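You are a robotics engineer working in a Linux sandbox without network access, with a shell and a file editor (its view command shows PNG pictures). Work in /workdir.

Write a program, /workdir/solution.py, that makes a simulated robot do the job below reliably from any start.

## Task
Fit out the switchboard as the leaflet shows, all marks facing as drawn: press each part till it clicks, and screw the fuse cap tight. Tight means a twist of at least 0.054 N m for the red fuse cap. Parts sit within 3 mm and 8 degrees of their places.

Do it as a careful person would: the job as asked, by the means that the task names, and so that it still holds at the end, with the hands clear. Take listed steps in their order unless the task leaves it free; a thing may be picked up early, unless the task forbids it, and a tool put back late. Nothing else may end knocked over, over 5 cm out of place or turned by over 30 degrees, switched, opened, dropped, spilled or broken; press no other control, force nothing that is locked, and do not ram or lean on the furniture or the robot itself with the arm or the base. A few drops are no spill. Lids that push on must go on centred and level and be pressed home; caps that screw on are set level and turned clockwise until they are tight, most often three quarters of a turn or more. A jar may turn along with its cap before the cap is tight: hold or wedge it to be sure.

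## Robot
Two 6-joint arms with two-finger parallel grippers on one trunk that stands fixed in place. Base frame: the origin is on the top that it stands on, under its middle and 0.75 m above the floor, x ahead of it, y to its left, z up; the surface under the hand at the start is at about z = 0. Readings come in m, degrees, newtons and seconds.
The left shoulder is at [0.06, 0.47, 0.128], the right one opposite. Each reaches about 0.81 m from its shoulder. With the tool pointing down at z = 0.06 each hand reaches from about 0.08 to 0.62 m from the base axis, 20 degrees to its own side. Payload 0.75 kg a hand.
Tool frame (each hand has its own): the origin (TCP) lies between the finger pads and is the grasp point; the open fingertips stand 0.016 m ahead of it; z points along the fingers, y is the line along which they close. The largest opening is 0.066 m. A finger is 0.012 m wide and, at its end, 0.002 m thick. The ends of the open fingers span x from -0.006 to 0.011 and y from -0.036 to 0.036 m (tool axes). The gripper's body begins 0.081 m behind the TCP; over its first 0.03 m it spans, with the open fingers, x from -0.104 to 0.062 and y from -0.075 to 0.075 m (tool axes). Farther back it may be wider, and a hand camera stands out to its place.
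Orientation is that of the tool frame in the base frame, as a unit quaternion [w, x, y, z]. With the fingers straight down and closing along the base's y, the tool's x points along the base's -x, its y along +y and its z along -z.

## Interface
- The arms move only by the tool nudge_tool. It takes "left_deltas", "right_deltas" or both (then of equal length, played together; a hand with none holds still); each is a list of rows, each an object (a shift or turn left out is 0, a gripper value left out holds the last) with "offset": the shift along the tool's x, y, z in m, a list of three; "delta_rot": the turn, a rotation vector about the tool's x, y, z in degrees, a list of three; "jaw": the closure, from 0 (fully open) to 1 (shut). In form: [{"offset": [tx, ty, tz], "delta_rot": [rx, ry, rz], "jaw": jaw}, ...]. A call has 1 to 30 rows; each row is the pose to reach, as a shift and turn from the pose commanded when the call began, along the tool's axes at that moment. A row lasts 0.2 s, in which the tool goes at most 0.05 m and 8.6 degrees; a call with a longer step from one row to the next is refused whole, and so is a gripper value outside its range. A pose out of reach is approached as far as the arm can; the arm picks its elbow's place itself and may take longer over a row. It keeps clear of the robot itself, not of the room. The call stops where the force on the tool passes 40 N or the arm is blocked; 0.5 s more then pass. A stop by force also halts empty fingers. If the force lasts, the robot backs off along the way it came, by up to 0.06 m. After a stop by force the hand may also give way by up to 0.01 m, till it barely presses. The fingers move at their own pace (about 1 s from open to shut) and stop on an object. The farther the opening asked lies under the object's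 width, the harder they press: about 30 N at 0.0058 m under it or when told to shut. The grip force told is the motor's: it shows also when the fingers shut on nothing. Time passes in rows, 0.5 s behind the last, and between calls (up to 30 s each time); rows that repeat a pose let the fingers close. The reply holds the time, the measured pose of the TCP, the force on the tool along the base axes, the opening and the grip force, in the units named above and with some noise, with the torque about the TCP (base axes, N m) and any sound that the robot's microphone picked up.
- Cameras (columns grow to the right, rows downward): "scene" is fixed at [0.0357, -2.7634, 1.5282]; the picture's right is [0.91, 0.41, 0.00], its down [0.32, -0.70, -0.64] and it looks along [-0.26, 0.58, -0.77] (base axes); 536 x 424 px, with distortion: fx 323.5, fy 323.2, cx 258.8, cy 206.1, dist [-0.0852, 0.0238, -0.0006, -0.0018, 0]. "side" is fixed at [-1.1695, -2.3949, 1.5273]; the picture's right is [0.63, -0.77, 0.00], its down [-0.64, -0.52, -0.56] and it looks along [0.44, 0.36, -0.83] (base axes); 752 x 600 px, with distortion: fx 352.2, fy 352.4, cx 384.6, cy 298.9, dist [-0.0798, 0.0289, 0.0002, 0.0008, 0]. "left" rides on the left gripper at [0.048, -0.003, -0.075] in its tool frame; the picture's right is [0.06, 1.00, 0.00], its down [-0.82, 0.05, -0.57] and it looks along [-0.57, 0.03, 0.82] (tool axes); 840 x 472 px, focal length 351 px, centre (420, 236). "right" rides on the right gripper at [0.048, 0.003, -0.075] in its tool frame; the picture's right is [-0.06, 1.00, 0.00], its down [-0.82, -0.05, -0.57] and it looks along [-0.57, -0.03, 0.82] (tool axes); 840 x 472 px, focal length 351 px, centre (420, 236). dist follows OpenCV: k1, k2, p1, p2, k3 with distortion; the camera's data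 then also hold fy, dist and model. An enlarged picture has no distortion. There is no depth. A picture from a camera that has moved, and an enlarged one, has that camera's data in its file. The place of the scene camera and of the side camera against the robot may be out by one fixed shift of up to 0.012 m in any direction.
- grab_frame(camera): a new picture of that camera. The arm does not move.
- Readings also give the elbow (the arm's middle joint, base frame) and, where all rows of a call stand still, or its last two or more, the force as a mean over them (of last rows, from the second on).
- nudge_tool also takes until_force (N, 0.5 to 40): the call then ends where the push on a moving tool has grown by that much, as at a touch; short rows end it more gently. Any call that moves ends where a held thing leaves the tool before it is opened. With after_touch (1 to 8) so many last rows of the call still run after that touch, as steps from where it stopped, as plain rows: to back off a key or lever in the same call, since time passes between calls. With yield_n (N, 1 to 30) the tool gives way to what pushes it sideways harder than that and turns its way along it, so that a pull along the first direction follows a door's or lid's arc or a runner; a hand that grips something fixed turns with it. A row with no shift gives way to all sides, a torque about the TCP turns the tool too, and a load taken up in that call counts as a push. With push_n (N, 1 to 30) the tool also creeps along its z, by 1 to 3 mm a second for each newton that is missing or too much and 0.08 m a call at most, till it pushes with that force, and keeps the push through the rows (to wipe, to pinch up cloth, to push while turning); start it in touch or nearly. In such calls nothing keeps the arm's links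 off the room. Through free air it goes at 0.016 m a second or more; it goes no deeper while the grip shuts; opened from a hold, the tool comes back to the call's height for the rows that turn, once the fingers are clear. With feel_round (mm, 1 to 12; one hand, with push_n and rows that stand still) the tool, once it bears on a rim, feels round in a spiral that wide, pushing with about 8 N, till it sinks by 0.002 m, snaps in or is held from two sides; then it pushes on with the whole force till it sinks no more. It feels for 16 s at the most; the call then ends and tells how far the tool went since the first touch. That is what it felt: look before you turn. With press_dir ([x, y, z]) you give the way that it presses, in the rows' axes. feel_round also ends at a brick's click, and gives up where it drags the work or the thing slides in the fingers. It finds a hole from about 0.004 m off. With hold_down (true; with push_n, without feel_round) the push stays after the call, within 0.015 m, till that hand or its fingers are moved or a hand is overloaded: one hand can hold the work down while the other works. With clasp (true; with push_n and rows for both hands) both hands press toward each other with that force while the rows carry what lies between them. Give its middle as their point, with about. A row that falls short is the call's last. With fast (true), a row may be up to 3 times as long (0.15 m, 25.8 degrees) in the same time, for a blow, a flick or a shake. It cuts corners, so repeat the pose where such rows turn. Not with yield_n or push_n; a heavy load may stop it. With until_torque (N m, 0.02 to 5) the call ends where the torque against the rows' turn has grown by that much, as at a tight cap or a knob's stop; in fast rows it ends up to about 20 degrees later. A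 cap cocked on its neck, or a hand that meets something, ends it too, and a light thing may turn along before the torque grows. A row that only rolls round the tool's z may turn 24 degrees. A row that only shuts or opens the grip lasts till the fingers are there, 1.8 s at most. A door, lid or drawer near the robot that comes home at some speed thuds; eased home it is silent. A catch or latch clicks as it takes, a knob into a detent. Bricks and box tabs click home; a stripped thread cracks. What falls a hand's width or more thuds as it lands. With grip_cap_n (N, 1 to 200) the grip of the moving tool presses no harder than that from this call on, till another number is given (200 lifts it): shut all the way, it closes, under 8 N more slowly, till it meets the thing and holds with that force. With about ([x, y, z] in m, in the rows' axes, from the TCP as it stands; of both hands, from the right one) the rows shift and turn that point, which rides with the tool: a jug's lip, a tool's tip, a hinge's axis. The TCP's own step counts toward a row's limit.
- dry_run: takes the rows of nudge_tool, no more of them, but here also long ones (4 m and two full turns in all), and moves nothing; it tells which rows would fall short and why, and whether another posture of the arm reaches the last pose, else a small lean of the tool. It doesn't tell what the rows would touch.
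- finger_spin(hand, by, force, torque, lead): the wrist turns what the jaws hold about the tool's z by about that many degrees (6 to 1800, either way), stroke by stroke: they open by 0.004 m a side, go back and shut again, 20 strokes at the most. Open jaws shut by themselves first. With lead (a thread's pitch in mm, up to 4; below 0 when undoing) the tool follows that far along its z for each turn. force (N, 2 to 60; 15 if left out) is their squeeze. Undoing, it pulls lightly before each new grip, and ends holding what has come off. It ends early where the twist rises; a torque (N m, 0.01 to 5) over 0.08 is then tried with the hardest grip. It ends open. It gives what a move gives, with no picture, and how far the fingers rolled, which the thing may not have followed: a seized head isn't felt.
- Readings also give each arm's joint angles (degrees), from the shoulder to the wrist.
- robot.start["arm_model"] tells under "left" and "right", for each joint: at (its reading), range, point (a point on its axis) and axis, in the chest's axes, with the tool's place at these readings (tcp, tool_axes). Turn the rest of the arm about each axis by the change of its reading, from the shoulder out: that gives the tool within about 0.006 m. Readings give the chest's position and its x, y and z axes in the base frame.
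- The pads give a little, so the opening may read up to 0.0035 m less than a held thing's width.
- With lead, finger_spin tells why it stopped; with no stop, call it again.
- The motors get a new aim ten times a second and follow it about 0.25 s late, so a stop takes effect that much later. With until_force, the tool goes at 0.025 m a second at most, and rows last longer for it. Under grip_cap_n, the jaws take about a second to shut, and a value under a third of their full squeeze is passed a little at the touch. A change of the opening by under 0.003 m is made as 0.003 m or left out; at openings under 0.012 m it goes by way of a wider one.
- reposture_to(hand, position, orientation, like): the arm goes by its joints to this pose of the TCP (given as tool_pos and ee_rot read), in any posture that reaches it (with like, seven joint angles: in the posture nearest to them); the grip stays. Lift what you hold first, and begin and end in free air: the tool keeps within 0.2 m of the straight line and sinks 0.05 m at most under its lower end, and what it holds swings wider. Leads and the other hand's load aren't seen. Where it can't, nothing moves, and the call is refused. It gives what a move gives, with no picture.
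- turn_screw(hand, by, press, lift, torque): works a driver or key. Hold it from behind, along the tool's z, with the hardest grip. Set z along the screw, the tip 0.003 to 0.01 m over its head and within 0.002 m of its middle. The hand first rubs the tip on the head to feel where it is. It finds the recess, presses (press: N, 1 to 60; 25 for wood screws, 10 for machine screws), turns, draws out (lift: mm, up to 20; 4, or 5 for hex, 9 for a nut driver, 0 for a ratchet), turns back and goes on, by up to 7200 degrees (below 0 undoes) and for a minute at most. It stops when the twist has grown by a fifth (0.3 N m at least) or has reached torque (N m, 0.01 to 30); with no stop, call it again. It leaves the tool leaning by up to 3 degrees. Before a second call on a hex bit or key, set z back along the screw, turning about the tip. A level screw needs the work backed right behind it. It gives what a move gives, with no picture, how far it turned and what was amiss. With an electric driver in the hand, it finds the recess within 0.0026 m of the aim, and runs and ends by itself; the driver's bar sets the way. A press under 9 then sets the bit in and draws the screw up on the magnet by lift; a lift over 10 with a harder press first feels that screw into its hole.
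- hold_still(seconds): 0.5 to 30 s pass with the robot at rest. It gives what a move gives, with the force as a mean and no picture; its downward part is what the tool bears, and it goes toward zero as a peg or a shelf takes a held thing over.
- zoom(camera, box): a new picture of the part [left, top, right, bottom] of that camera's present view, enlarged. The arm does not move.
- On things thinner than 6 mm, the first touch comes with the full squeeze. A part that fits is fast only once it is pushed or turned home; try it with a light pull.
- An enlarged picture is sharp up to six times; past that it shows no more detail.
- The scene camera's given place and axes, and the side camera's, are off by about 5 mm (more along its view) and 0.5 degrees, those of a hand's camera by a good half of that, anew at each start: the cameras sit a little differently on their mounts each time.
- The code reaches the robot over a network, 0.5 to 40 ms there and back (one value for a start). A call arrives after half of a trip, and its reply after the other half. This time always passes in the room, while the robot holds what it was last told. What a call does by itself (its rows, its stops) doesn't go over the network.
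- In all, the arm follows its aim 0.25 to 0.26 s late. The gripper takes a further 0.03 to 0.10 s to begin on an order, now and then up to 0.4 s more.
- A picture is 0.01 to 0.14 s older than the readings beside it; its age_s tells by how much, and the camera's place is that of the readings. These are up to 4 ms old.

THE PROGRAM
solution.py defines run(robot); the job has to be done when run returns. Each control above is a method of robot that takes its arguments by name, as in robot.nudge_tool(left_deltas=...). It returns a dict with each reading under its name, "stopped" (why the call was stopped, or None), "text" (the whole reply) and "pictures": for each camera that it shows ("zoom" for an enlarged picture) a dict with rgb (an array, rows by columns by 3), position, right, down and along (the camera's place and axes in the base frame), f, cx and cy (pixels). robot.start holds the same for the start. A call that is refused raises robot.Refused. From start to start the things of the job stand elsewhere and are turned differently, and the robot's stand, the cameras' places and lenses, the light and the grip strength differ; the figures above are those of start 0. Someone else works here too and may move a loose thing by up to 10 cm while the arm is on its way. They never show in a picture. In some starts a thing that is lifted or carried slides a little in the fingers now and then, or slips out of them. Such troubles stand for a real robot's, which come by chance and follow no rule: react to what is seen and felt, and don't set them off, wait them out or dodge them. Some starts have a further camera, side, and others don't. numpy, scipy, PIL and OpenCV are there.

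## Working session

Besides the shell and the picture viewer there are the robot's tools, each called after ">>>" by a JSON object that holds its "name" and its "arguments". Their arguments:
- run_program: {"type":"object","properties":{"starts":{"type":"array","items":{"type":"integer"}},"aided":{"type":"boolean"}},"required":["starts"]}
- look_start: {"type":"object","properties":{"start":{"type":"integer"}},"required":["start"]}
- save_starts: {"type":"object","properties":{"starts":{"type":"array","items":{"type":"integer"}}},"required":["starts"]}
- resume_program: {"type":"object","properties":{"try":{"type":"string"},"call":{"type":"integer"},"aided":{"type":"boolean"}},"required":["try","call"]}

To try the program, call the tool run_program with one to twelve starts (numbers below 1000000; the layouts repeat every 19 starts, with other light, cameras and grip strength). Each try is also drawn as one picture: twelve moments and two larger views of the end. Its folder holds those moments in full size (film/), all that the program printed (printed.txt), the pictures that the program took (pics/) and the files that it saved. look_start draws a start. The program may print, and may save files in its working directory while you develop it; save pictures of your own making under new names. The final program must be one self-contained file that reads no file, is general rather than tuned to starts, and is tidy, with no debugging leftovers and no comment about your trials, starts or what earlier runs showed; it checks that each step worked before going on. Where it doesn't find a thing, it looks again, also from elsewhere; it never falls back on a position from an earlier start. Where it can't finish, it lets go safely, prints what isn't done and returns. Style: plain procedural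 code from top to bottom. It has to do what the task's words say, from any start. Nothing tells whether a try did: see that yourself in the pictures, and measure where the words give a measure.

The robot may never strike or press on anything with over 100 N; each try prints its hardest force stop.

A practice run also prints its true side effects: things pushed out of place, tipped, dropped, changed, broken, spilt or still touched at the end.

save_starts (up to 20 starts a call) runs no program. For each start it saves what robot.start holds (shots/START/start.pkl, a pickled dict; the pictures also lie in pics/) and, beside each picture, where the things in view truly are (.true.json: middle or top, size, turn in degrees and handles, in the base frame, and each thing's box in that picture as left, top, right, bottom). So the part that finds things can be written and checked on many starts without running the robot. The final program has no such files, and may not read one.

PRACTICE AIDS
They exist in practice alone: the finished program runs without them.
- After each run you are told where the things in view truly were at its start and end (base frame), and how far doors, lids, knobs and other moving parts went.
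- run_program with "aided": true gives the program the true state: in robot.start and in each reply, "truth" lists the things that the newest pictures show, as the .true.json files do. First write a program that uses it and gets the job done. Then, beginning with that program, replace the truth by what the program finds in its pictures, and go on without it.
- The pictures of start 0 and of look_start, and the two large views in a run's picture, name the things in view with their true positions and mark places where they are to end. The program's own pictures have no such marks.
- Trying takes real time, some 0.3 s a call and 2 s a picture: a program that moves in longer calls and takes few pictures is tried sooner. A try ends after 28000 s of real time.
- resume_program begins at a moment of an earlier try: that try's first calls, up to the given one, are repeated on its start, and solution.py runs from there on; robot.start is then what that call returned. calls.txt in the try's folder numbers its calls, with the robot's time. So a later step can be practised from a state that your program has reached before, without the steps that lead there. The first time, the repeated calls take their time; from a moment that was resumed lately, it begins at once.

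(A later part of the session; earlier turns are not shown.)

```bash
cd /workdir && cat src/6_finding.py src/7_handling.py
```

```text
# ---------------------------------------------------------------- recognising parts

def likeness(colours, paint):
    """How well colours fit a paint, from 0 to 1. Glare washes the glossy paints out toward white."""
    a, b, width, dim, bright = PAINTS[paint]
    chroma, level = -np.diff(np.log(colours + 8), axis=-1), colours.mean(-1)

    def nearness(start, end, spread):
        way, span = chroma - start, np.subtract(end, start)
        off = way - np.clip(way @ span / (span @ span), 0, 1)[..., None] * span
        return np.exp(-0.5 * (off ** 2).sum(-1) / spread ** 2)

    shade = np.maximum(0, np.maximum(dim - level, level - bright)) / 40
    match = nearness(a, b, width) * (0.15 + 0.85 * np.exp(-0.5 * shade ** 2))
    if paint in GLOSSY:
        pale = np.multiply(a, 0.2) + [0.02, 0.04]
        match = np.maximum(match, 0.5 * nearness(pale, a, 0.04) * np.clip((colours.max(-1) - 170) / 50, 0, 1))
    return match


def crosses(b, eye, rays, grow=0.0):
    """Which rays from the eye meet an obstacle that is grown by so much."""
    hull = np.c_[np.vstack([np.eye(3), -np.eye(3)]), np.tile(b.half + grow, 2)]
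    enter, leave = ray_spans(hull, apply(b.to_box, eye[None])[0], rays @ b.to_box[:3, :3].T)
    return np.maximum(enter, 0) < leave


def bare_likeness(eye, rays, colours):
    """How well colours fit the bare board, table or case along the rays."""
    grey = ~crosses(BOARD, eye, rays, -2) | crosses(CASE_BOX, eye, rays, 2)
    return np.maximum(likeness(colours, "wood") * crosses(BOARD, eye, rays, 3), likeness(colours, "table") * grey)


def pixel_rays(view):
    u, v = np.meshgrid(*map(np.arange, view.free.shape[::-1]))
    return np.dstack([(np.dstack([u, v]) - view.centre) / view.focal, np.ones(u.shape)]) @ view.pose[:3, :3].T


def patch(view, point, radius):
    """The picture round a point, with what each paint gains there over the bare background."""
    k = scale_at(view, point)
    spot = reduced(view, 1.3 / k, pixels_of(view, point[None])[0], np.full(2, radius * k))
    bare = np.log(bare_likeness(view.pose[:3, 3], pixel_rays(spot), spot.image) + 0.12)
    spot.gains = np.float32([(np.log(likeness(spot.image, paint) + 0.02) - bare) * spot.free / 17 for paint in PAINTS])
    return spot


def paint_evidence(spot, shape, T):
    v, u, paint = render(spot, shape, T)
    return spot.gains[paint, v, u].sum()


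def scale_at(view, point):
    """Pixels per mm."""
    return view.focal / length(point - view.pose[:3, 3])


def edge_evidence(view, shape, T):
    """Edges found less edges missed, in mm, and the share found."""
    spread = max(1.2, 0.35 * scale_at(view, T[:3, 3]))
    edges = find_edges(view, shape, T, 2 * spread)
    if not edges:
        return 0.0, 0.0
    weight = match_edges(view, edges, T, spread)[1]
    return 1.5 * (weight - 0.3).sum(), weight.mean()


def fit_part(view, shape, T, coarse=2.0, flat=False):
    """Fits a part that lies flat on something, or one that is free to tilt."""
    k = scale_at(view, T[:3, 3])
    reaches = [max(2.0, k * r) for r in (4, 2, 1, 0.5) if r <= coarse]
    return fit([view], shape, T, reaches, [5, 5, 0.2, 0.2, 0.2, 15] if flat else [5, 5, 2, 8, 8, 15])[0]


def ground_at(points):
    """Height of the fixed surface under points."""
    level = np.zeros(points.shape[:-1])
    for b in (BOARD, CASE_BOX):
        level[(abs(points[..., :2] - b.middle[:2]) < b.half[:2]).all(-1)] = b.middle[2] + b.half[2]
    return level


ANY_TURN = rot(Z, np.arange(0, 360, 15))
PATTERNS = [  # family, shape to search with, the paint that calls for it, its roll when it lies on its side
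    ("narrow", make_shape(housing(NARROW, "white")), None, 84), ("wide", make_shape(housing(WIDE, "white")), None, 84),
    ("narrow", make_shape(housing(NARROW, "white") + [block(35, 17, 12, 14.2, "white", fillet=0.9)]), "red", 84),
    ("narrow", make_shape(housing(NARROW, "white") + [block(35, 17, 12, 14.2, "red", fillet=0.9)]), "red", 84),
    ("narrow", KINDS["charging port"].shape, "blue", 84), ("narrow", KINDS["bell push"].shape, "green", 84),
    ("narrow", KINDS["lamp"].shape, "orange", 84), ("narrow", KINDS["fuse holder"].shape, "black", 90),
    ("knob", make_shape([disc(28, 0, 16, "blue", fillet=0.8)]), "blue", 90),
    ("cap", KINDS["fuse cap"].shape, "red", 90),
    ("link", KINDS["fuse link"].shape, None, 90), ("stand", KINDS["link in its stand"].shape, None, 0)]


def ways_to_lie(family, shape, side, eye, point):
    """Groups of poses on the line of sight to a point, each with whether the part then lies flat."""
    square = family in ("narrow", "wide")
    ring = point + np.c_[np.cos(np.arange(8) * np.pi / 4), np.sin(np.arange(8) * np.pi / 4), np.zeros(8)] * 22
    levels = np.unique(ground_at(ring))

    def poses(leans, level, rise=0):
        yaw, pitch, roll = np.array([(yaw, pitch, roll) for pitch, roll in leans for yaw in range(0, 360, 10)
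                                     if yaw < (360 if square and (pitch or roll % 180) else 180)
                                     and (square or roll or not yaw)]).T
        T = rot(Z, yaw) @ rot(Y, pitch) @ rot(X, roll) @ shift(*-shape.middle)
        z = level + rise - apply(T, shape.corners)[..., 2].min(-1)
        return shift(*(eye + np.outer((z - eye[2]) / (point[2] - eye[2]), point - eye)).T) @ T

    if family in ("link", "stand"):
        return [(poses([(0, side)], level), True) for level in levels]
    flat = [(0, 0), (0, side)] + [(0, 180)] * square
    leaning = [(0, 42), (0, 65), (0, 105), (0, 125), (17, 88), (-17, 88), (75, 0)] if square \
        else [(0, 33), (0, 62), (0, 118), (0, 147)]
    return [(poses([lean], level), True) for lean in flat for level in levels] + [(poses(leaning, levels[0]), False)]


def variants(family):
    """The parts of a family, each in the ways round that its outline can't tell apart."""
    turns = {"narrow": rot(Z, [0, 180]), "wide": rot(Z, [0, 90, 180, 270]),
             "knob": [*ANY_TURN, *shift(z=16) @ rot(X, 180) @ ANY_TURN]}.get(family, [np.eye(4)])
    return [(name, turn) for name, kind in KINDS.items() if kind.family == family
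            for turn in turns[:1 if kind.symmetry == 2 else None]]


def middle_of(part):
    return apply(part.pose, KINDS[part.name].shape.middle[None])[0]


def prejudice(known, name, T):
    """What earlier pictures of a part count against its being the named one at about a pose."""
    if not known:
        return 0.0
    alike = [doubt for other, turn, doubt in known.rivals
             if other == name and length(difference(known.pose @ turn, T)[3:]) < 40]
    return 0.7 * min(min(alike, default=known.doubts.get(name, 0.0)), 250)


def weigh(view, spot, known, family, T, flat, trials=3):
    """Fits the likeliest parts of a family at about a pose. Gives them, the best first."""
    options = []
    for name, turn in variants(family):
        shape, prior = KINDS[name].shape, prejudice(known, name, T @ turn)
        evidence = paint_evidence(spot, shape, T @ turn) + edge_evidence(view, shape, T @ turn)[0] - prior
        options.append(Record(name=name, pose=T @ turn, flat=flat, prior=prior, evidence=evidence))
    options.sort(key=lambda o: -o.evidence)
    if family == "knob":
        options = [options[0], next(o for o in options if o.pose[:3, 2] @ options[0].pose[:3, 2] < 0)]
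    for option in options[:trials]:
        shape = KINDS[option.name].shape
        option.pose = fit_part(view, shape, option.pose, 1, flat)
        edges, option.share = edge_evidence(view, shape, option.pose)
        option.evidence = paint_evidence(spot, shape, option.pose) + edges - option.prior
    return sorted(options[:trials], key=lambda o: -o.evidence) + options[trials:]


def unlikeliness(shape, T, flat):
    """Counts against a pose in which a part would lean, hover, or stick in something."""
    points = apply(T, shape.points)
    gap = distance_to([TABLE, BOARD, CASE_BOX], points)
    on_step = np.ptp(ground_at(points)) > 0
    return min(60, 2 * gap ** 2) + (0 if flat else 12 if on_step else 40)


def cap_way_round(view, T, known):
    """The cap's pose with z toward its closed end, which lacks the dark hole."""
    eye = apply(inverse(T), view.pose[:3, 3][None])[0]
    end = 24 * UP * (eye[2] > 12)
    if abs(unit(eye - end)[2]) > 0.18:
        rings = apply(T, end + ANY_TURN[:, :3, 0] * np.array([4.5, 7.9])[:, None, None])
        inner, outer = np.log(sample(view.image, pixels_of(view, rings)).mean(-1) + 5)
        right = (np.median(abs(outer - inner)) < 0.065) == (eye[2] > 12)
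    else:
        right = not known or T[:3, 2] @ known.pose[:3, 2] > 0
    return T if right else T @ shift(z=24) @ rot(X, 180)


def recognise(view, point, reach=14, known=None):
    """The part that best explains the picture near a point, or None. A known part narrows the search."""
    spot = patch(view, point, 34 + reach)
    guesses = []

    def guess(family, shape, T, flat):
        T = fit_part(view, shape, T, 2, flat)
        evidence = edge_evidence(view, shape, T)[0] + paint_evidence(spot, shape, T)
        return evidence - unlikeliness(shape, T, flat), family, T, flat

    for family, shape, paint, side in PATTERNS:
        if known and family.replace("stand", "link") != KINDS[known.name].family:
            continue
        if not paint or (spot.gains[list(PAINTS).index(paint)] > 0.08).sum() >= 25:
            found = [guess(family, shape, T, flat)
                     for poses, flat in ways_to_lie(family, shape, side, view.pose[:3, 3], point)
                     for T in slide(spot, shape, poses, 1.3 * reach)[:2 if flat else 5]]
            guesses += sorted(found, key=lambda f: -f[0])[:2]
    guesses.sort(key=lambda g: -g[0])
    guesses = [g for g in guesses[:4] if g[0] > guesses[0][0] - 120]
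    if known:
        guesses.append(guess(KINDS[known.name].family, KINDS[known.name].shape, known.pose, known.flat))
    results = [weigh(view, spot, known, *g[1:]) for g in guesses]
    options = max(results, key=lambda r: r[0].evidence - unlikeliness(KINDS[r[0].name].shape, r[0].pose, r[0].flat))
    part = options[0]
    part.in_stand = part.name == "link in its stand"
    if part.in_stand:
        part.name = "fuse link"
    if part.name == "fuse cap":
        part.pose = cap_way_round(view, part.pose, known)
    part.rivals = [(o.name, inverse(part.pose) @ o.pose, max(0, part.evidence - o.evidence)) for o in options]
    part.doubts = {name: doubt for name, _, doubt in reversed(part.rivals)}
    return part if part.evidence > (15 if part.name == "fuse link" else 45) and part.share > 0.33 else None


# ---------------------------------------------------------------- searching the bench

AREA = np.stack(np.meshgrid(np.arange(-260.0, 290, 2), np.arange(-610.0, 520, 2), 20.0, indexing="ij"), -1)[:, :, 0]


def look_at(point, distance, span=None, sight=-UP):
    """A picture of a point by the hand that gets there most easily, as near to a line of sight as it can."""
    options = []
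    for arm in job.arms:
        q, line = view_joints(arm, point, distance, (0, 15, 30, 45))
        if len(q) and not arm.held:
            cost = effort(arm, q) + 0.15 * angle_between(line, sight) + (not span) * 6 * abs(tool_pose(arm, q)[:, 0, 1])
            options.append((cost.min() + 3 * (arm.side * (point[1] - arm.base[1, 3]) < -60), arm, q[cost.argmin()]))
    if not options:
        return None
    _, arm, q = min(options, key=lambda option: option[0])
    travel(arm, q, OPEN)
    return photograph(arm, point, span) if span else photograph(arm)


def clues(view):
    """Where a picture shows edges or colours that nothing known accounts for, and how far it can be trusted."""
    half = np.array(view.free.shape[::-1]) / 2
    small = reduced(view, 0.5, half, half)
    eye, rays = view.pose[:3, 3], pixel_rays(small)
    open_ground = small.free > 0
    for b in obstacles():
        if b is not TABLE and b is not BOARD:
            open_ground &= ~crosses(b, eye, rays, 4)
    rim = crosses(BOARD, eye, rays, 4) & ~crosses(BOARD_FACE, eye, rays)
    odd = cv2.erode(np.float32(bare_likeness(eye, rays, small.image) < 0.2), np.ones((3, 3)))
    clue = np.maximum(odd, np.clip((small.strength - 0.7) / 0.15, 0, 1) * ~rim)
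    uv = pixels_of(small, AREA)
    sight = eye - AREA
    trust = is_free(small, uv) * np.clip(unit(sight)[..., 2] - 0.6, 0, 1) * (length(sight) < 450)
    return sample(np.float32(clue * open_ground), uv) * trust, sample(np.float32(open_ground), uv) * trust


def clue_map(views):
    clue, trust = np.sum([clues(view) for view in views], 0)
    return cv2.morphologyEx(np.float32(clue / (trust + 0.03)), cv2.MORPH_CLOSE,
                            cv2.getStructuringElement(cv2.MORPH_ELLIPSE, (9, 9)))


def footprint(part, margin):
    """The cells of the area that a part covers."""
    corners = apply(part.pose, KINDS[part.name].shape.corners)[:, :2]
    cells = cv2.convexHull(((corners - AREA[0, 0, :2]) / 2)[:, ::-1].round().astype(np.int32))
    mask = cv2.fillConvexPoly(np.zeros(AREA.shape[:2], np.uint8), cells, 1)
    return cv2.polylines(mask, [cells], True, 1, int(margin)) > 0


def family_of(part):
    return KINDS[part.name].family


def loose_parts():
    return [part for part in job.parts if part.seat is None]


def parts_near(point, reach):
    """The loose parts within reach of a point, the nearest first."""
    gaps = [(length((middle_of(part) - point)[:2]), i, part) for i, part in enumerate(loose_parts())]
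    return [part for gap, _, part in sorted(gaps) if gap < reach]


def forget(parts):
    job.parts = [part for part in job.parts if all(part is not other for other in parts)]


def support_of(part):
    """What a part rests on, as obstacles: the cover's blocks or the link's stand."""
    if part.name == "cover" and part.pose[2, 3] < 40:
        return [box((-88, 88), (-118, 118), (-26, 0), part.pose)]
    return [box((-9, 9), (-9, 9), (-16, -4), part.pose)] if part.in_stand else []


def convincing(part, slack):
    least = {"wide": 0.65, "narrow": 0.55, "knob": 0.55}
    return part is not None and part.share > least.get(family_of(part), 0.45) - slack


def add_part(part):
    """Enters a part that was seen, in place of any that was thought to lie there."""
    forget([other for other in loose_parts() if length(middle_of(other) - middle_of(part)) < 14])
    part.seat = None
    job.parts.append(part)


def locate_cover(views, known=None):
    """The cover where the pictures show it best, or None. The case has the same outline and is ruled out."""
    shape, guesses = KINDS["cover"].shape, []
    for view in views:
        half = np.array(view.free.shape[::-1]) / 2
        poses = shift(*point_at(view, half, 24)) @ rot(Z, np.arange(0, 180, 6))
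        for T in slide(reduced(view, 0.2, half, half), shape, poses, 50)[:2]:
            T = fit([view], shape, T, (16, 8, 4))[0]
            guesses.append((edge_evidence(view, shape, T)[0] - 1e4 * (length(T[:2, 3]) < 100), T))
    best = max(guesses, key=lambda guess: guess[0])[1]
    fits = [fit(views, shape, best @ shift(x, y)) for x, y in ((0, 0), (0, 27), (0, -27), (18, 0), (-18, 0))]
    fits = [f for f in fits if length(f[0][:2, 3]) > 100] + ([fit(views, shape, known.pose)] if known else [])
    T, share, _ = max(fits, key=lambda f: f[1], default=(None, 0, None))
    return Record(name="cover", pose=T, in_stand=False, doubts={"cover": 0}, share=share) if share > 0.4 else None


def search(points, slack):
    """Looks over the bench at some points, then closely at every spot that is not accounted for.

    Each search looks from a new side. The more slack, the fainter the clues and fits that count."""
    aside = rot(Z, 137 * job.searches)[:3, 0] * (job.searches > 0)
    job.searches += 1
    views = [view for view in (look_at(point + 30 * aside, 260) for point in points) if view]
    if not views:
        return
    cover = None if any(part.name == "cover" for part in job.parts) else locate_cover(views)
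    if convincing(cover, slack):
        add_part(cover)
        note("found cover", cover.pose[:3, 3], cover.share)
    clue, last = clue_map(views), points[-1]
    for part in loose_parts():
        clue[footprint(part, 7)] = 0
    for attempt in range(40):
        heat = cv2.GaussianBlur(clue, (0, 0), 5)
        peaks = AREA[(heat >= cv2.dilate(heat, np.ones((11, 11)))) & (heat > max(0.15, 0.3 - slack / 2))]
        if not len(peaks):
            break
        last = peaks[length(peaks - last).argmin()]
        view = look_at(last, 160, 100, 0.3 * aside - UP)
        part = view and recognise(view, last, 18)
        note_seen("found" if convincing(part, slack) else "clue", last, view, part)
        if convincing(part, slack):
            add_part(part)
            clue[footprint(part, 9) | (length(AREA - last) < 8)] = 0
        else:
            clue[length(AREA - last) < 22] = 0


def search_bench(slack):
    rows = enumerate((-480, -240, 0, 240))
    search([np.array([x, y, 20.0]) for k, y in rows for x in (-150, -30, 90, 200)[::(-1) ** k]], slack)


def search_near(point, slack):
    """Forgets what was known round a point and looks there anew."""
    note("search near", point)
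    forget(parts_near(point, 45))
    search([np.r_[point[:2] + 60 * rot(Z, turn)[:2, 0], 20] for turn in (0, 120, 240)], slack)


# ---------------------------------------------------------------- choosing grasps

def fan(contact, closing, leans, width, cost=0.0):
    """Grasps that close along the y axis of a frame and lean about it; lean 0 comes from its top."""
    return [(shift(*contact) @ closing @ rot(Y, lean) @ DOWN @ inverse(GRIP_POINT), width, cost, abs(lean))
            for lean in leans]


def make_grip(fans, turns, rests):
    """The grasps of a family, the turns that leave its outline the same, and the ways to set it down."""
    poses, widths, costs, leans = map(np.array, zip(*sum(fans, [])))
    return Record(poses=poses, widths=widths, costs=costs, leans=leans, turns=np.array(turns), rests=np.array(rests))


ENDS, SIDES, FACES = rot(Z, 90), np.eye(4), rot(X, 90)
ALL_ROUND = range(-180, 180, 6)
FROM_BELOW = [lean for lean in ALL_ROUND if abs(lean) >= 114]
GRIPS = {
    "narrow": make_grip([fan((0, 0, 6.5), ENDS, ALL_ROUND, 45), fan((0, 0, -9), ENDS, FROM_BELOW, 36, 1),
                         fan((0, 0, 6.5), SIDES, range(-36, 37, 12), NARROW, 4),
                         fan((12, 0, 6), SIDES, range(42, 139, 12), NARROW, 4),
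                         fan((0, 0, -9), SIDES, range(-180, -140, 12), 19, 4),
                         fan((0, 0, -2), FACES, range(-180, 180, 15), 33, 8)],
                        rot(Z, [0, 180]), rot(X, [0, 84, -84, 180])),
    "wide": make_grip([fan((0, 0, 6.5), ENDS, ALL_ROUND, 45), fan((0, 0, -9), ENDS, FROM_BELOW, 39, 1)],
                      rot(Z, [0, 90, 180, 270]), rot(X, [0, 84, -84])),
    "knob": make_grip([fan((0, 0, 8), SIDES, ALL_ROUND, 28), fan((9, 0, 8), FACES, range(60, 121, 15), 16, 8)],
                      ANY_TURN, rot(Y, [0, 90, -90])),
    "cap": make_grip([fan((0, 0, 13), SIDES, ALL_ROUND, 20), fan((0, 0, 12), FACES, range(60, 121, 15), 24, 6)],
                     ANY_TURN, rot(Y, [0, 90, -90])),
    "link": make_grip([fan((0, 0, 10), SIDES, range(-96, 97, 6), 6)],
                      [*ANY_TURN, *ANY_TURN @ rot(X, 180)], rot(Y, [90, -90])),
    "cover": make_grip([fan((0, 0, 8.5), ENDS, range(-12, 13, 6), 32)], rot(Z, [0, 180]), [np.eye(4)])}
STANDOFF, PLAY = 45.0, 14.0


def strain(arm, T):
    """What it costs to work at tool poses: their slant and an awkward posture; infinite out of reach."""
    q, behind, above = (joints_for(arm, P) for P in (T, T @ shift(z=-STANDOFF), shift(z=STANDOFF + 8) @ T))
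    slant = angle_between(T[..., :3, 2], -UP)
    cost = (slant / 30) ** 2 + (np.maximum(slant - 48, 0) / 5) ** 2 + (np.maximum(52 - q[..., 2], 0) / 8) ** 2 \
        + (np.maximum(q[..., 2] - 135, 0) / 5) ** 2 + (np.maximum(35 - q[..., 4], 0) / 10) ** 2 \
        + (q[..., 3] / 90) ** 2 + (q[..., 5] / 170) ** 4
    return np.where(in_range(q) & in_range(behind) & in_range(above) & (slant < 64), cost, np.inf)


def crowding(room):
    return np.where(room > -3, np.maximum(3.0 - room, 0) ** 3 / 2, np.inf)


def working_cost(arm, T, widths, things, plays=(PLAY, PLAY / 2)):
    """The strain at tool poses and the cost of coming close to things there; also how wide to open."""
    cost = strain(arm, T)
    widths = np.broadcast_to(widths, cost.shape)
    opening = widths.astype(float)
    for width in np.unique(widths[np.isfinite(cost)]):
        chosen = np.isfinite(cost) & (widths == width)
        q = joints_for(arm, T[chosen][:, None] @ shift(z=[0, -15, -STANDOFF]))
        costs = [crowding(clearance(arm, q, width + play, things, 4).min(-1)) + 5 * i for i, play in enumerate(plays)]
        cost[chosen] += np.min(costs, 0)
        opening[chosen] += np.array(plays)[np.argmin(costs, 0)]
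    return cost, opening


def rest_poses(part):
    """Poses in which a part can be set down on free, level ground within easy reach."""
    shape, rests = KINDS[part.name].shape, GRIPS[family_of(part)].rests
    spots = np.c_[np.transpose(grid(np.arange(-230, 121, 15.0), np.arange(-400, 401, 15.0))), np.zeros(24 * 54)]
    spots[:, 2] = ground_at(spots)
    level = np.ptp(ground_at(spots[:, None] + 30 * rot(Z, np.arange(0, 360, 45))[:, :3, 0]), axis=1) == 0
    things = [b for b in obstacles(but=part) if b is not TABLE and b is not BOARD]
    room = distance_to(things, spots[:, None] + 15 * UP, far=75)
    chosen = []
    for side in (-1, -1, 0, 0, 1, 1):
        ideal = job.arms[0].base[:3, 3] + [185 + 45 * abs(side), 210 * side, 0]
        cost = length(spots - ideal) + 4 * (75 - room) + 1e4 * (~level | (room < 40) | (spots[:, 2] > BOARD_TOP))
        chosen.append(spots[(cost + sum(1e3 * (length(spots - c) < 50) for c in chosen)).argmin()])
    lying = [shift(z=-apply(T, shape.corners)[:, 2].min()) @ T for T in rests @ shift(*-shape.middle)]
    return np.array([shift(*spot) @ rot(Z, yaw) @ T for spot in chosen for yaw in range(0, 360, 20) for T in lying])


def like_poses(name, T):
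    symmetry = KINDS[name].symmetry
    turns = rot(Z, np.arange(0, 360, 360 / symmetry)) if symmetry else GRIPS[KINDS[name].family].turns
    return T @ turns


def shunning(T):
    """What it costs to repeat a grasp that has failed."""
    return sum(15.0 * ((length(T[..., :3, 3] - failed[:3, 3]) < 15) & (T[..., :3, 2] @ failed[:3, 2] > 0.97)
                       & (abs(T[..., :3, 1] @ failed[:3, 1]) > 0.9)) for failed in job.failures)


def plan_move(part, goal):
    """The grasp to take a part with, and its next pose: the goal, or a rest from which a better grasp is had."""
    grip, things = GRIPS[family_of(part)], obstacles(but=part)
    grasps, goals, rests = grip.turns[:, None] @ grip.poses, like_poses(part.name, goal), rest_poses(part)
    upright = (grip.leans <= (54 if part.name == "fuse link" else 12)) & (grip.costs == 0)
    picking, opening = np.stack([working_cost(arm, part.pose @ grasps, grip.widths, things) for arm in job.arms], 1)
    picking += grip.costs + shunning(part.pose @ grasps)
    fitting = np.full((2, len(goals), *grasps.shape[:2]), np.inf)
    fitting[..., upright] = (grip.leans[upright] / 8) ** 2 + np.array([
        2 * working_cost(arm, goals[:, None, None] @ grasps[:, upright], grip.widths[upright], things, [4])[0]
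        for arm in job.arms])
    at_rest = rests[:, None] @ grip.poses
    resting = np.array([strain(arm, at_rest) for arm in job.arms]) + ground_cost(at_rest, rests, grip) + grip.costs
    finish, checked = fitting.min((1, 2)), set()
    while True:
        holding = finish
        for step in range(3):
            onward = (resting + holding[:, None]).min((0, 2)) + 12
            holding = np.minimum(finish, (resting + onward[:, None]).min(1))
        relaying = resting + onward[:, None]
        total = picking + np.minimum(fitting.min(1), relaying.min(1)[:, None])
        a, t, g = np.unravel_index(total.argmin(), total.shape)
        if not np.isfinite(total[a, t, g]):
            return None
        move = Record(arm=job.arms[a], grasp=grasps[t, g], width=grip.widths[g], opening=opening[a, t, g],
                      origin=part.pose, final=fitting[a, :, t, g].min() <= relaying[a, :, g].min())
        if move.final:
            move.target = goals[fitting[a, :, t, g].argmin()]
            return move
        move.target, stops = rests[relaying[a, :, g].argmin()] @ inverse(grip.turns[t]), []
        while not stops or len(stops) < 8 and holding[a, g] < finish[a, g]:
            p = relaying[a, :, g].argmin()
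            stops.append((a, p))
            a, g = np.unravel_index((resting[:, p] + holding).argmin(), holding.shape)
            stops.append((a, p))
        if checked.issuperset(stops):
            return move
        for a, p in set(stops) - checked:
            resting[a, p] = working_cost(job.arms[a], at_rest[p], grip.widths, things)[0] + grip.costs
        checked.update(stops)


def ground_cost(T, rests, grip):
    """What it costs to come close to the ground with each grasp at each rest."""
    count = len(grip.rests)
    hands = np.array([hand_points(min(width + PLAY, OPEN)) for width in grip.widths])
    height = (apply(T[:count], hands[..., :3])[..., 2] - hands[..., 3]).min(-1) - ground_at(rests[:1, :3, 3])
    return np.tile(crowding(height), (len(rests) // count, 1))
```

```bash
cd /workdir && cat src/8_job.py; cat dev/log.py; cat mk.sh
```

```text
# ---------------------------------------------------------------- taking and setting down

def set_jaws(arm, width):
    nudge(arm, [np.eye(4)], width)


def gap_to(arm, T):
    return difference(tool_pose(arm), T)[:3]


def review(part, arm, slack):
    """Measures a loose part anew. Tells how far its outline lies from where it was thought to, or None."""
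    if part.name == "cover":
        view = photograph(arm)
        seen = locate_cover([view], part)
    else:
        view = photograph(arm, middle_of(part), 90)
        seen = recognise(view, middle_of(part), 12, part)
    note_seen("review", middle_of(part), view, seen)
    if not convincing(seen, slack + 0.05):
        return None
    steps = difference(seen.pose @ GRIPS[family_of(part)].turns, part.pose)
    vars(part).update(vars(seen))
    return length(steps * [1, 1, 1, 0.4, 0.4, 0.4]).min()


def approach(part, goal, slack):
    """Brings a hand before a part and makes sure that it still lies there. Gives the move, or None."""
    for look in range(5):
        move = plan_move(part, goal)
        note("plan", part.name, *([move.arm.name, move.width, move.opening, move.final] if move else ["NONE"]))
        if not move:
            job.failures.append(shift(*middle_of(part)))
            return None
        before = part.pose @ move.grasp @ shift(z=-STANDOFF)
        if not travel(move.arm, joints_for(move.arm, before), OPEN):
            job.failures.append(part.pose @ move.grasp)
            return None
        change = review(part, move.arm, slack)
        if change is None:
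            search_near(middle_of(part), slack + 0.05)
            return None
        if change < 3 + look:
            break
    if length(difference(part.pose, move.origin)) > 3:
        move = plan_move(part, goal)
        before = move and part.pose @ move.grasp @ shift(z=-STANDOFF)
        if not move or not travel(move.arm, joints_for(move.arm, before), OPEN):
            return None
    return move


def pick_up(part, move, slack):
    """Grips a part and lifts it. Where the fingers meet something or miss it, looks over the spot anew."""
    arm, T = move.arm, part.pose @ move.grasp
    move_straight(arm, T @ shift(z=-25), width=move.opening)
    move_straight(arm, T, 50)
    settle(arm, T, 1.0)
    note("at grasp", gap_to(arm, T), arm.force)
    if length(gap_to(arm, T)) < 4:
        set_jaws(arm, 0)
        note("gripped", arm.width, job.last[arm.name + "_finger_force"])
    if not -4.5 < arm.width - move.width < 3:
        note("   !! grasp failed")
        job.failures.append(T)
        set_jaws(arm, move.opening)
        back_off(arm, T @ shift(z=-STANDOFF))
        search_near(middle_of(part), slack + 0.05)
        return False
    job.supports, part.in_stand = job.supports + support_of(part), False
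    arm.held, arm.grip, arm.in_hand = part, arm.width, inverse(tool_pose(arm)) @ part.pose
    arm.in_hand[1, 3] = inverse(move.grasp)[1, 3]
    move_straight(arm, shift(z=STANDOFF) @ tool_pose(arm))
    return True


def fit_held(arm, views):
    """The likeliest seat of the held part in the fingers, how far that is from the last one, and the edges found."""
    shape = KINDS[arm.held.name].shape
    scale = scale_at(views[0], GRIP_POINT[:3, 3])
    reaches = (12, 6, 3) if arm.held.name == "cover" else [r * scale for r in (2, 1, 0.5, 0.3)]
    slips = [(x, 0, 0) for x in (-6, -3, 0, 3, 6)] + [(0, z, 0) for z in (-4, -2, 2, 4, 6, 9)] \
        + [(0, 0, turn) for turn in (-30, -20, -10, 10, 20, 30)]
    fits = []
    for x, z, turn in slips:
        guess = GRIP_POINT @ shift(x, 0, z) @ rot(Y, turn) @ inverse(GRIP_POINT) @ arm.in_hand
        T = fit(views, shape, guess, reaches, (4, 1.5, 0.3, 2, 10, 3))[0]
        evidence, share = np.mean([edge_evidence(view, shape, T) for view in views], 0)
        slip = abs(difference(T @ inverse(arm.in_hand) @ GRIP_POINT, GRIP_POINT)) @ [1.2, 1.2, 0.5, 0.3, 0.2, 0.3]
        fits.append((evidence - slip, T, slip, share))
    return max(fits, key=lambda f: f[0])[1:]


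def measure_held(arm):
    """Fits the part in the fingers; if it seems to have slid, also before another background. Tells if it was found."""
    views, shape = [], KINDS[arm.held.name].shape
    for look in range(2):
        if look:
            move_straight(arm, shift(z=8) @ tool_pose(arm) @ shift(y=14))
        middle = apply(tool_pose(arm) @ arm.in_hand, shape.middle[None])[0]
        views.append(photograph(arm) if arm.held.name == "cover" else photograph(arm, middle, 75))
        views[-1].pose = arm.mount
        T, slip, share = fit_held(arm, views)
        note("in hand", difference(T, arm.in_hand), share, slip, view=views[-1], shape=shape, T=T)
        if share > 0.45 and slip < 3:
            break
    if share > 0.35:
        arm.in_hand = T
    return share > 0.35


def workable(arm, T):
    return np.isfinite(working_cost(arm, T[None], round(arm.width), obstacles(), [4])[0][0])


def let_go(arm, opening):
    T = tool_pose(arm)
    arm.held.pose, arm.held = T @ arm.in_hand, None
    set_jaws(arm, opening)
    back_off(arm, T @ shift(z=-STANDOFF))


def set_down(move, place):
    """Lays the held part down at a pose, or as near to it as the part's seat in the fingers allows."""
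    arm, part = move.arm, move.arm.held
    there = travel(arm, joints_for(arm, shift(z=30) @ place @ move.grasp))
    if not holds(arm):
        return
    measure_held(arm)
    T = place @ inverse(arm.in_hand)
    if not there or not workable(arm, T):
        corners = apply(tool_pose(arm) @ arm.in_hand, KINDS[part.name].shape.corners)
        T = shift(z=-distance_to(obstacles(), corners, far=150.0)) @ tool_pose(arm)
    move_straight(arm, T, 50)
    settle(arm, T, 1.2)
    note("set down", gap_to(arm, T), arm.force, arm.width)
    if holds(arm):
        let_go(arm, move.width + PLAY)


def look_for_dropped(arm, slack):
    """Where a part has slipped out of the fingers, looks for it under the hand."""
    if arm.held:
        note("   !! dropped", arm.held.name, tool_pose(arm)[:3, 3])
        forget([arm.held])
        arm.held, spot = None, (tool_pose(arm) @ GRIP_POINT)[:3, 3]
        back_off(arm, shift(z=30) @ tool_pose(arm))
        search_near(spot, slack + 0.05)


# ---------------------------------------------------------------- fitting parts

def locate_case(arm):
    """Follows the case, which has some play between its cleats."""
    built = [(np.eye(4), CASE_SHAPE)] + [(p.seat, KINDS[p.name].shape) for p in job.parts if p.seat is not None]
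    shape = make_shape([prism(s.outline, s.z0, s.z1, s.paint, T @ s.pose, s.fillet, s.smooth)
                        for T, piece in built for s in piece.solids if s.z1 >= 0], 4)
    view = photograph(arm)
    v, u, _ = render(view, KINDS[arm.held.name].shape, tool_pose(arm) @ arm.in_hand)
    view.free[v, u] = 0
    view.free = cv2.erode(view.free, np.ones((7, 7)))
    fits = [fit([view], shape, job.case, reaches, (3, 3, 0.3, 0.1, 0.1, 1)) for reaches in ((6, 3, 2), (24, 12, 6, 3, 2))]
    T, share, _ = max(fits, key=lambda f: f[1])
    note("case", difference(T, CASE), share, view=view, shape=shape, T=T)
    if share > 0.3:
        job.case = shift(*T[:2, 3], CASE_TOP) @ rot(Z, difference(T, CASE)[5])
        for part in job.parts:
            if part.seat is not None:
                part.pose = job.case @ part.seat


def press(arm, force, seconds, **options):
    """Pushes straight down. A firm push is aimed the way the soft joints give, so that it doesn't drift sideways."""
    T, way = tool_pose(arm), -UP
    if force > 10:
        rates = tool_pose(arm, arm.q + np.eye(6) / 10)[:, :3, 3] - T[:3, 3]
        way = unit(rates.T @ (GIVE * (rates @ way)))
        way = unit(np.r_[way[:2] * min(1, 0.4 / length(way[:2])), -0.92])
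    nudge(arm, [np.eye(4)] * round(5 * seconds), push_n=force, press_dir=(way @ T[:3, :3]).tolist(), **options)
    arm.command = None


def lower_in(move, high, low, aim, blocked):
    """Lines the held part up over its seat and lowers it, feeling for the way where it lands on a rim.

    The numbers are heights over the seat: to measure at, to line up at, to aim at, and that of the rim.
    Gives the pose of the tool with the part seated, or None."""
    arm, clicks = move.arm, job.clicks
    for attempt in range(4):
        if not travel(arm, joints_for(arm, shift(z=high) @ job.case @ move.seat @ inverse(arm.in_hand))) \
                or not measure_held(arm):
            return None
        locate_case(arm)
        T = job.case @ move.seat @ inverse(arm.in_hand)
        if not workable(arm, shift(z=low) @ T):
            return None
        move_straight(arm, shift(z=low) @ T, 45)
        settle(arm, shift(z=low) @ T, 0.6)
        note("hover", gap_to(arm, shift(z=low) @ T), arm.force, arm.q)
        if holds(arm) and length(gap_to(arm, shift(z=low) @ T)) < 3:
            move_straight(arm, shift(z=aim) @ T, 25)
            note("down", gap_to(arm, T), arm.force)
            if holds(arm) and gap_to(arm, T)[2] > blocked:
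                press(arm, 8, 1, feel_round=3)
                note("   !! felt", gap_to(arm, T), arm.force)
        if not holds(arm):
            return None
        if gap_to(arm, T)[2] < blocked or job.clicks > clicks:
            return T
        back_off(arm, shift(z=high) @ T)
    return None


def mark_fitted(part, seat):
    part.seat, part.pose = seat, job.case @ seat
    return True


def press_with_tips(move, part, top, spread):
    """Presses a part that was let go home with the ends of the fingers. Tells whether it sits."""
    arm, clicks, height = move.arm, job.clicks, np.inf
    tips = move.grasp.copy()
    tips[:3, 3] = top * UP
    T = job.case @ move.seat @ tips @ shift(-3, 0, -16.5)
    for attempt in range(3):
        if not travel(arm, joints_for(arm, shift(z=22) @ T), spread):
            break
        settle(arm, shift(z=22) @ T, 1.0)
        move_straight(arm, shift(z=3) @ T, 25)
        note("tips", gap_to(arm, T), arm.force)
        if gap_to(arm, T)[2] > 7.5:
            press(arm, 6, 1, feel_round=2)
        if gap_to(arm, T)[2] < 7.5:
            press(arm, 28, 3)
        height = gap_to(arm, T)[2]
        note("pressed", gap_to(arm, T), arm.force, job.clicks - clicks)
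        back_off(arm, shift(z=35) @ T)
        if job.clicks > clicks:
            return mark_fitted(part, move.seat)
    return abs(height) < 2.5 and mark_fitted(part, move.seat)


def fit_module(move):
    """Sets a module in and presses it till it clicks: in the grip first, then with the ends of the fingers."""
    arm, part, clicks = move.arm, move.arm.held, job.clicks
    T = lower_in(move, 42, 21.5, 6, 14)
    if T is None:
        return False
    for force in (19, 27):
        if job.clicks == clicks:
            press(arm, force, 2.4)
            note("pushed", force, gap_to(arm, T), arm.force, job.clicks - clicks)
    let_go(arm, move.width + 8)
    return mark_fitted(part, move.seat) if job.clicks > clicks else press_with_tips(move, part, 12, 39)


def fit_knob(move):
    """A firm push would turn the knob in the grip: it is let go on its shaft, and pressed if it points right."""
    arm, part, clicks = move.arm, move.arm.held, job.clicks
    if lower_in(move, 32, 12, 0, 5) is None:
        return False
    let_go(arm, move.width + 8)
    if job.clicks > clicks:
        return mark_fitted(part, move.seat)
    seat = job.case @ move.seat
    view = photograph(arm, seat[:3, 3] + 10 * UP, 70)
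    seen, share, _ = max((fit([view], KINDS["knob"].shape, seat @ shift(z=z) @ rot(Z, turn), (12, 6, 3),
                              (0.5, 0.5, 3, 3, 3, 10)) for z in (1, 5) for turn in (-10, 0, 10)), key=lambda f: f[1])
    note("knob set", difference(seen, seat), share, view=view, shape=KINDS["knob"].shape, T=seen)
    if share > 0.5 and abs(difference(seen, seat)[5]) > 4.5:
        part.pose = seen
        return False
    return press_with_tips(move, part, 16, 14)


def fit_cover(move):
    """The fingers have no room down between the modules, so the cover drops its last bit."""
    part = move.arm.held
    if lower_in(move, 18, 6.5, -2, 0.5) is None:
        return False
    let_go(move.arm, move.width + 6)
    move.seat = shift(z=-COVER_DROP) @ move.seat
    return press_with_tips(move, part, 8, 8)


def fit_link(move):
    """Only the bore lets the link sink to its full depth."""
    arm, part = move.arm, move.arm.held
    T = lower_in(move, 36, 19, 1, 5.5)
    if T is None:
        return False
    press(arm, 5, 2)
    note("pushed", gap_to(arm, T), arm.force)
    if not holds(arm) or gap_to(arm, T)[2] > 3:
        back_off(arm, shift(z=36) @ T)
        return False
    let_go(arm, move.width + 8)
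    return mark_fitted(part, move.seat)


def fit_cap(move):
    """Sets the cap on its neck and turns it, stroke by stroke, till it withstands a twist well over that asked."""
    arm, part = move.arm, move.arm.held
    T = lower_in(move, 38, 23, -1, 2.5)
    if T is None:
        return False
    press(arm, 5, 1.6)
    note("pushed", gap_to(arm, T), arm.force)
    start, roll = tool_pose(arm), arm.q[5]
    axis = shift(*(start @ arm.in_hand)[:2, 3])

    def rolling(end):
        return joints_for(arm, axis @ rot(Z, roll - np.linspace(arm.q[5], end, 30)) @ inverse(axis) @ start)

    for stroke in range(8):
        if arm.q[5] > 120:
            path = rolling(-150)
            set_jaws(arm, 32)
            follow(arm, path)
            settle(arm, tool_pose(arm, path[-1]))
            set_jaws(arm, 0)
        follow(arm, rolling(145), until_torque=0.15)
        note("turned", arm.q[5], job.stop[:20], arm.moment * 100, arm.force, arm.width, tool_pose(arm)[2, 3])
        if "torque" in job.stop or arm.moment[2] > 0.15:
            follow(arm, rolling(arm.q[5] + 20))
            note("twist", arm.q[5], arm.moment * 100, arm.force, arm.width)
            if arm.moment[2] > 0.13 and holds(arm):
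                let_go(arm, 32)
                return mark_fitted(part, shift(z=-2.5) @ move.seat)
        if not holds(arm):
            break
    back_off(arm, shift(z=38) @ T)
    return False


# ---------------------------------------------------------------- the job

COVER_DROP = 10.0
FITTINGS = {"narrow": fit_module, "wide": fit_module, "cover": fit_cover, "link": fit_link, "cap": fit_cap,
            "knob": fit_knob}
FAR_ROW = ["white switch"] * 6 + ["regulator"]
NEAR_ROW = ["lamp", "fuse holder", "blank", "bell push", "charging port", "red switch", "outlet"]
STEPS = [(name, shift(ROW_X, y)) for name, y in zip(FAR_ROW, SLOT_Y)] \
    + [(name, shift(-ROW_X, y)) for name, y in zip(NEAR_ROW, SLOT_Y)] \
    + [("cover", shift(z=COVER_DROP)), ("fuse link", shift(-ROW_X, SLOT_Y[1], 19)),
       ("fuse cap", shift(-ROW_X, SLOT_Y[1], 15)), ("knob", shift(ROW_X, SLOT_Y[6], 12))]


def take_stock():
    """Searches the bench, at least twice over, until there is a part for every step."""
    wanted = [KINDS[name].family for name, _ in STEPS]
    for sweep in range(4):
        search_bench(0.07 * sweep)
        found = [family_of(part) for part in job.parts]
        checkpoint("sweep %d: %d parts" % (sweep, len(found)))
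        if sweep and all(found.count(family) >= wanted.count(family) for family in wanted):
            return


def choose(name):
    """The loose part that is likeliest to be the named one and easiest to take, or None."""
    def cost(part):
        failures = sum(length(T[:3, 3] - middle_of(part)) < 25 for T in job.failures)
        return part.doubts[name] + 10 * failures + 0.01 * angle_between(part.pose[:3, 2], UP) - 0.001 * part.pose[1, 3]

    return min((part for part in loose_parts() if name in part.doubts), key=cost, default=None)


def could_be(part, name, slack):
    return part is not None and part.doubts[name] < 40 + 600 * slack


def find(name, slack):
    """Chooses a part, searching the bench anew while none looks like the named one."""
    for sweep in range(3):
        if could_be(choose(name), name, slack):
            break
        if sweep:
            forget(loose_parts())
        note("   !! searching bench for", name)
        search_bench(slack + 0.07 * (sweep + 1))
    return choose(name) if could_be(choose(name), name, slack + 0.1) else None


def make_room(part, slack):
    """Sets aside the nearest neighbour of a part that can't be reached."""
    for other in parts_near(middle_of(part), 80)[1:]:
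        move = other.name not in ("cover", "fuse link") and approach(other, rest_poses(other)[0], slack)
        if move and pick_up(other, move, slack):
            set_down(move, move.target)
            look_for_dropped(move.arm, slack)
            return
    search_near(middle_of(part), slack + 0.05)


def install(name, seat):
    """Finds a part, turns it over as need be, and fits it. Tells whether it sits."""
    checkpoint("==== " + name)
    for attempt in range(14):
        slack = 0.015 * attempt
        part = find(name, slack)
        if not part:
            return False
        move = approach(part, job.case @ seat, slack)
        if not move:
            if choose(name) is part and not plan_move(part, job.case @ seat):
                make_room(part, slack)
            continue
        if choose(name) is not part and part.name != name or not could_be(part, name, slack):
            continue
        if not pick_up(part, move, slack):
            continue
        move.seat = inverse(job.case) @ move.target
        if move.final and holds(move.arm) and FITTINGS[family_of(part)](move):
            return True
        if holds(move.arm):
            set_down(move, move.origin if move.final else move.target)
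        look_for_dropped(move.arm, slack)
    return False


def run(robot):
    job.robot, job.case, job.parts, job.failures, job.clicks, job.searches = robot, CASE, [], [], 0, 0
    job.arms = [make_arm("left", 1), make_arm("right", -1)]
    job.supports = [box((-230, 230), (-600, 420), (0, 36))]  # stands in for the parts until they are found
    done = 0
    if all(calibrate(arm) for arm in job.arms):
        job.supports = []
        take_stock()
        while done < len(STEPS) and install(*STEPS[done]):
            done += 1
    for arm in job.arms:
        travel(arm, HOME, OPEN)
    left = [name for name, _ in STEPS[done:]]
    print("Not done: " + ", ".join(left) if left else "All parts are fitted and the fuse cap is tight.")


import pickle, time, re, traceback
np.set_printoptions(precision=1, suppress=True, linewidth=200)
LOG, NOTES = [], []
_make_view, _run = make_view, run
def snap(arm): return dict(name=arm.name, q=arm.q.copy(), width=arm.width, cal=arm.calibration.copy(), nominal=arm.nominal_mount)
def log_reply(control, kw, r):
    job.time = r['time_s']; job.last = r; job.calls = getattr(job, 'calls', 0) + 1
    LOG.append(('act', control, kw, {k: v for k, v in r.items() if k not in ('pictures', 'text')}))
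    extra = [l for l in r['text'].split('\n') if not re.match(r'(left|right)[_ ]|time_s|chest|heard: snap$', l)]
    if r['stopped'] or extra: note('   !!', control, str(r['stopped'])[:110], str([l for l in extra if not l.startswith(('stop', 'the call'))])[:140])
def make_view(arm, picture):
    v = _make_view(arm, picture); v.index = len(LOG); job.calls = getattr(job, 'calls', 0) + 1
    LOG.append(('view', snap(arm), {k: (cv2.imencode('.jpg', x[:, :, ::-1], [1, 93])[1] if k == 'rgb' else x) for k, x in picture.items()}, getattr(job, 'tag', None), getattr(job, 'time', 0)))
    return v
def note(*words, view=None, shape=None, T=None):
    text = ' '.join('%.2f' % w if isinstance(w, float) else str(w) for w in words)
    NOTES.append('%d %.0f %s%s' % (getattr(job, 'calls', 0), getattr(job, 'time', 0), text, ' #%d' % view.index if view else ''))
    if view: LOG.append(('drawn', view.index, text, edge_pixels(view, shape, T)[1] if shape else np.zeros((0, 2)), pixels_of(view, apply(T, shape.middle[None]))[0] if shape else None))
def note_seen(word, point, view, part):
    if not part: return note(word, 'nothing', point, view=view)
    note(word, part.name, middle_of(part), 't%.0f' % angle_between(part.pose[:3, 2], UP), 'd%.1f' % length((middle_of(part) - point)[:2]), part.share, sorted(round(d) for d in part.doubts.values())[1:2], view=view, shape=KINDS[part.name].shape, T=part.pose)
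def save_log():
    pickle.dump(LOG, open('log.pkl', 'wb')); open('notes.txt', 'w').write('\n'.join(NOTES) + '\n')
def checkpoint(label=''):
    note('checkpoint', label)
    pickle.dump({k: v for k, v in vars(job).items() if k not in ('robot', 'last')}, open('state_%d.pkl' % job.calls, 'wb'))
def restore(robot, path):
    vars(job).update(pickle.load(open(path, 'rb'))); job.robot = robot; job.last = robot.start
def run(robot):
    try: _run(robot)
    except Exception: note('   !! CRASH', traceback.format_exc()); raise
    finally: save_log()
def final_check():
    """dev only: pictures of the finished work"""
    built = [p for p in job.parts if p.seat is not None]
    job.supports = job.supports + [box((-80, 80), (-118, 118), (0, 100))]
    for y in (-60, 60):
        v = look_at(np.array([0, y, 70.0]), 190, 170)
        note("final", view=v)
    for arm in job.arms: travel(arm, HOME, OPEN)
def run(robot):
    try: _run(robot); final_check()
    except Exception: note('   !! CRASH', traceback.format_exc()); raise
    finally: save_log()
#!/bin/bash
# mk.sh dev [extra files]  -> logging build;  mk.sh final -> clean build
cd /workdir
if [ "$1" = final ]; then cat src/[1-8]*.py | grep -vE '^\s*(note|note_seen|checkpoint|log_reply)\(' > solution.py
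else shift; cat src/[1-8]*.py dev/log.py "$@" > solution.py; fi
python3 -m pyflakes solution.py 2>/dev/null; python3 -c "import ast;ast.parse(open('solution.py').read())"; wc -l solution.py
```

```bash
cd /workdir && ls runs | grep 022; ls -la runs/022_start101 | head -40; cat runs/022_start101/printed.txt; tail -5 runs/022_start101/calls.txt; tail -5 runs/022_start107/calls.txt; cat dev/lab.py
```

```text
022_start100
022_start101
022_start102
022_start103
022_start104
022_start105
022_start106
022_start107
022_start108
022_start109
022_start110
022_start111
total 1904
drwxr-xr-x  4 agent agent    4096 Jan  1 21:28 .
drwxr-xr-x 57 agent agent    4096 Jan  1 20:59 ..
-rw-r--r--  1 agent agent   16394 Jan  1  1970 calls.txt
drwxr-xr-x  2 agent agent    4096 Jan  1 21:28 film
-rw-r--r--  1 agent agent 1033423 Jan  1  1970 film.png
drwxr-xr-x  2 agent agent   12288 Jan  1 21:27 pics
-rw-r--r--  1 agent agent       0 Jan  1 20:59 printed.txt
-rw-r--r--  1 agent agent   83242 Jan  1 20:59 solution.py
-rw-r--r--  1 agent agent   42797 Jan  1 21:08 state_112.pkl
-rw-r--r--  1 agent agent   42797 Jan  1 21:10 state_145.pkl
-rw-r--r--  1 agent agent   43142 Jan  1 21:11 state_162.pkl
-rw-r--r--  1 agent agent   43480 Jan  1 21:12 state_193.pkl
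-rw-r--r--  1 agent agent   43639 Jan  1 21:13 state_227.pkl
-rw-r--r--  1 agent agent   43799 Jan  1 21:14 state_268.pkl
-rw-r--r--  1 agent agent   43958 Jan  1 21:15 state_314.pkl
-rw-r--r--  1 agent agent   44117 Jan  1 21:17 state_363.pkl
-rw-r--r--  1 agent agent   44276 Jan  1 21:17 state_386.pkl
-rw-r--r--  1 agent agent   44435 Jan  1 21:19 state_438.pkl
-rw-r--r--  1 agent agent   44594 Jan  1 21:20 state_487.pkl
-rw-r--r--  1 agent agent   44753 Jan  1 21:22 state_521.pkl
-rw-r--r--  1 agent agent   44912 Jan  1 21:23 state_574.pkl
-rw-r--r--  1 agent agent   45071 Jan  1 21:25 state_613.pkl
-rw-r--r--  1 agent agent   45230 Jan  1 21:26 state_653.pkl
-rw-r--r--  1 agent agent   45389 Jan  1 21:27 state_706.pkl
-rw-r--r--  1 agent agent   45915 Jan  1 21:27 state_731.pkl
727 1414.8 s nudge_tool
728 1418.3 s nudge_tool
729 1419.7 s nudge_tool
730 1420.4 s reposture_to
731 1422.3 s nudge_tool
740 1418.0 s nudge_tool
741 1421.5 s nudge_tool
742 1422.8 s nudge_tool
743 1423.6 s reposture_to
744 1425.5 s nudge_tool
import glob, pickle, time, sys
for f in sorted(glob.glob('/workdir/src/[1-8]*.py')): exec(compile(open(f).read(), f, 'exec'))
np.set_printoptions(precision=2, suppress=True, linewidth=200)
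note = note_seen = checkpoint = log_reply = lambda *a, **k: None
job.failures, job.case, job.searches = [], CASE, 0
def fake_arm(s, cal=None):
    arm = Record(name=s['name'], side=1 if s['name'] == 'left' else -1, q=s['q'], width=s['width'], nominal_mount=s['nominal'], held=None, command=None, sights=[], focal=351.4, centre=np.array([419.5, 235.5]), size=np.array([840, 472]))
    arm.shoulder = np.array([60, 470 * arm.side, 128.0]); set_calibration(arm, s['cal'] if cal is None else cal); return arm
def load(run):
    L = pickle.load(open(glob.glob(f'/workdir/runs/{run}/log.pkl')[0], 'rb'))
    cal = {e[1]['name']: e[1] for e in L if e[0] == 'view'}
    job.arms = [fake_arm(cal[n]) for n in ('left', 'right') if n in cal]; job.parts = []; job.supports = []
    return L
def view_of(L, i, final=False):
    e = L[i]; p = dict(e[2]); p['rgb'] = cv2.imdecode(p['rgb'], 1)[:, :, ::-1].copy()
    arm = fake_arm(e[1], [a for a in job.arms if a.name == e[1]['name']][0].calibration if final else None)
    v = make_view(arm, p); v.rgb = p['rgb']; v.tag = e[3]; v.arm = arm; v.index = i; return v
def views(L, pick=lambda tag: True):
    return [view_of(L, i) for i, e in enumerate(L) if e[0] == 'view' and pick(e[3])]
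def bgr(v): return v.rgb[:, :, ::-1].copy()
def draw(v, shape, T, img=None, col=(0, 255, 0), r=12):
    img = bgr(v) if img is None else img
    for x, y in edge_pixels(v, shape, T)[1]:
        if abs(x) < 5000 and abs(y) < 5000: cv2.circle(img, (int(x * 16), int(y * 16)), r, col, -1, cv2.LINE_AA, 4)
    return img
def crop(v, img, point, span, size=256):
    u = pixels_of(v, point[None])[0]; d = apply(inverse(v.pose), point[None])[0, 2]; k = size / (span * v.focal / d)
    return cv2.warpAffine(img, np.array([[-k, 0, size / 2 + k * u[0]], [0, -k, size / 2 + k * u[1]]]), (size, size), flags=cv2.INTER_CUBIC)
def label(img, s):
    img = np.ascontiguousarray(img)
    for k, line in enumerate(str(s).split('\n')): cv2.putText(img, line, (3, 13 + 14 * k), 0, 0.45, (0, 0, 0), 3); cv2.putText(img, line, (3, 13 + 14 * k), 0, 0.45, (0, 255, 255), 1)
    return img
def mosaic(ims, cols, scale=1.0, out='/workdir/v/a.jpg'):
    ims = [cv2.resize(i, None, fx=scale, fy=scale, interpolation=cv2.INTER_AREA) for i in ims]
    while len(ims) % cols: ims.append(ims[0] * 0)
    cv2.imwrite(out, np.vstack([np.hstack(ims[i:i + cols]) for i in range(0, len(ims), cols)]), [1, 90])
def ortho(v, z, x=(-330, 300), y=(-650, 520), res=1.0):
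    gx, gy = np.meshgrid(np.arange(x[1], x[0], -res), np.arange(y[1], y[0], -res), indexing='ij')
    P = np.stack([gx, gy, gx * 0 + z], -1); uv = pixels_of(v, P)
    return sample(v.image, uv), is_free(v, uv), unit(v.pose[:3, 3] - P)[..., 2]
DATA = ['011_start%d' % s for s in (19, 22, 23, 27, 28, 29, 31, 32, 33, 35, 36)]
NAME={'white switch':'white switch','red switch':'red switch','orange pilot lamp':'lamp','green bell push':'bell push','grey blank':'blank','blue charging port':'charging port','black fuse holder':'fuse holder','three-pin outlet':'outlet','fan regulator':'regulator','blue regulator knob':'knob','red fuse cap':'fuse cap','ceramic fuse link':'fuse link','gold cover frame':'cover'}
```

```bash
cd /workdir && free -m; nproc; cat /sys/fs/cgroup/memory.events 2>/dev/null; cat /sys/fs/cgroup/memory.max 2>/dev/null;  cat /sys/fs/cgroup/memory.peak 2>/dev/null; dmesg 2>/dev/null | tail -5; du -sh runs pics
```

```text
               total        used        free      shared  buff/cache   available
Mem:            3984         330        3412          13         473        3654
Swap:              0           0           0
2
3.4G	runs
4.0K	pics
```

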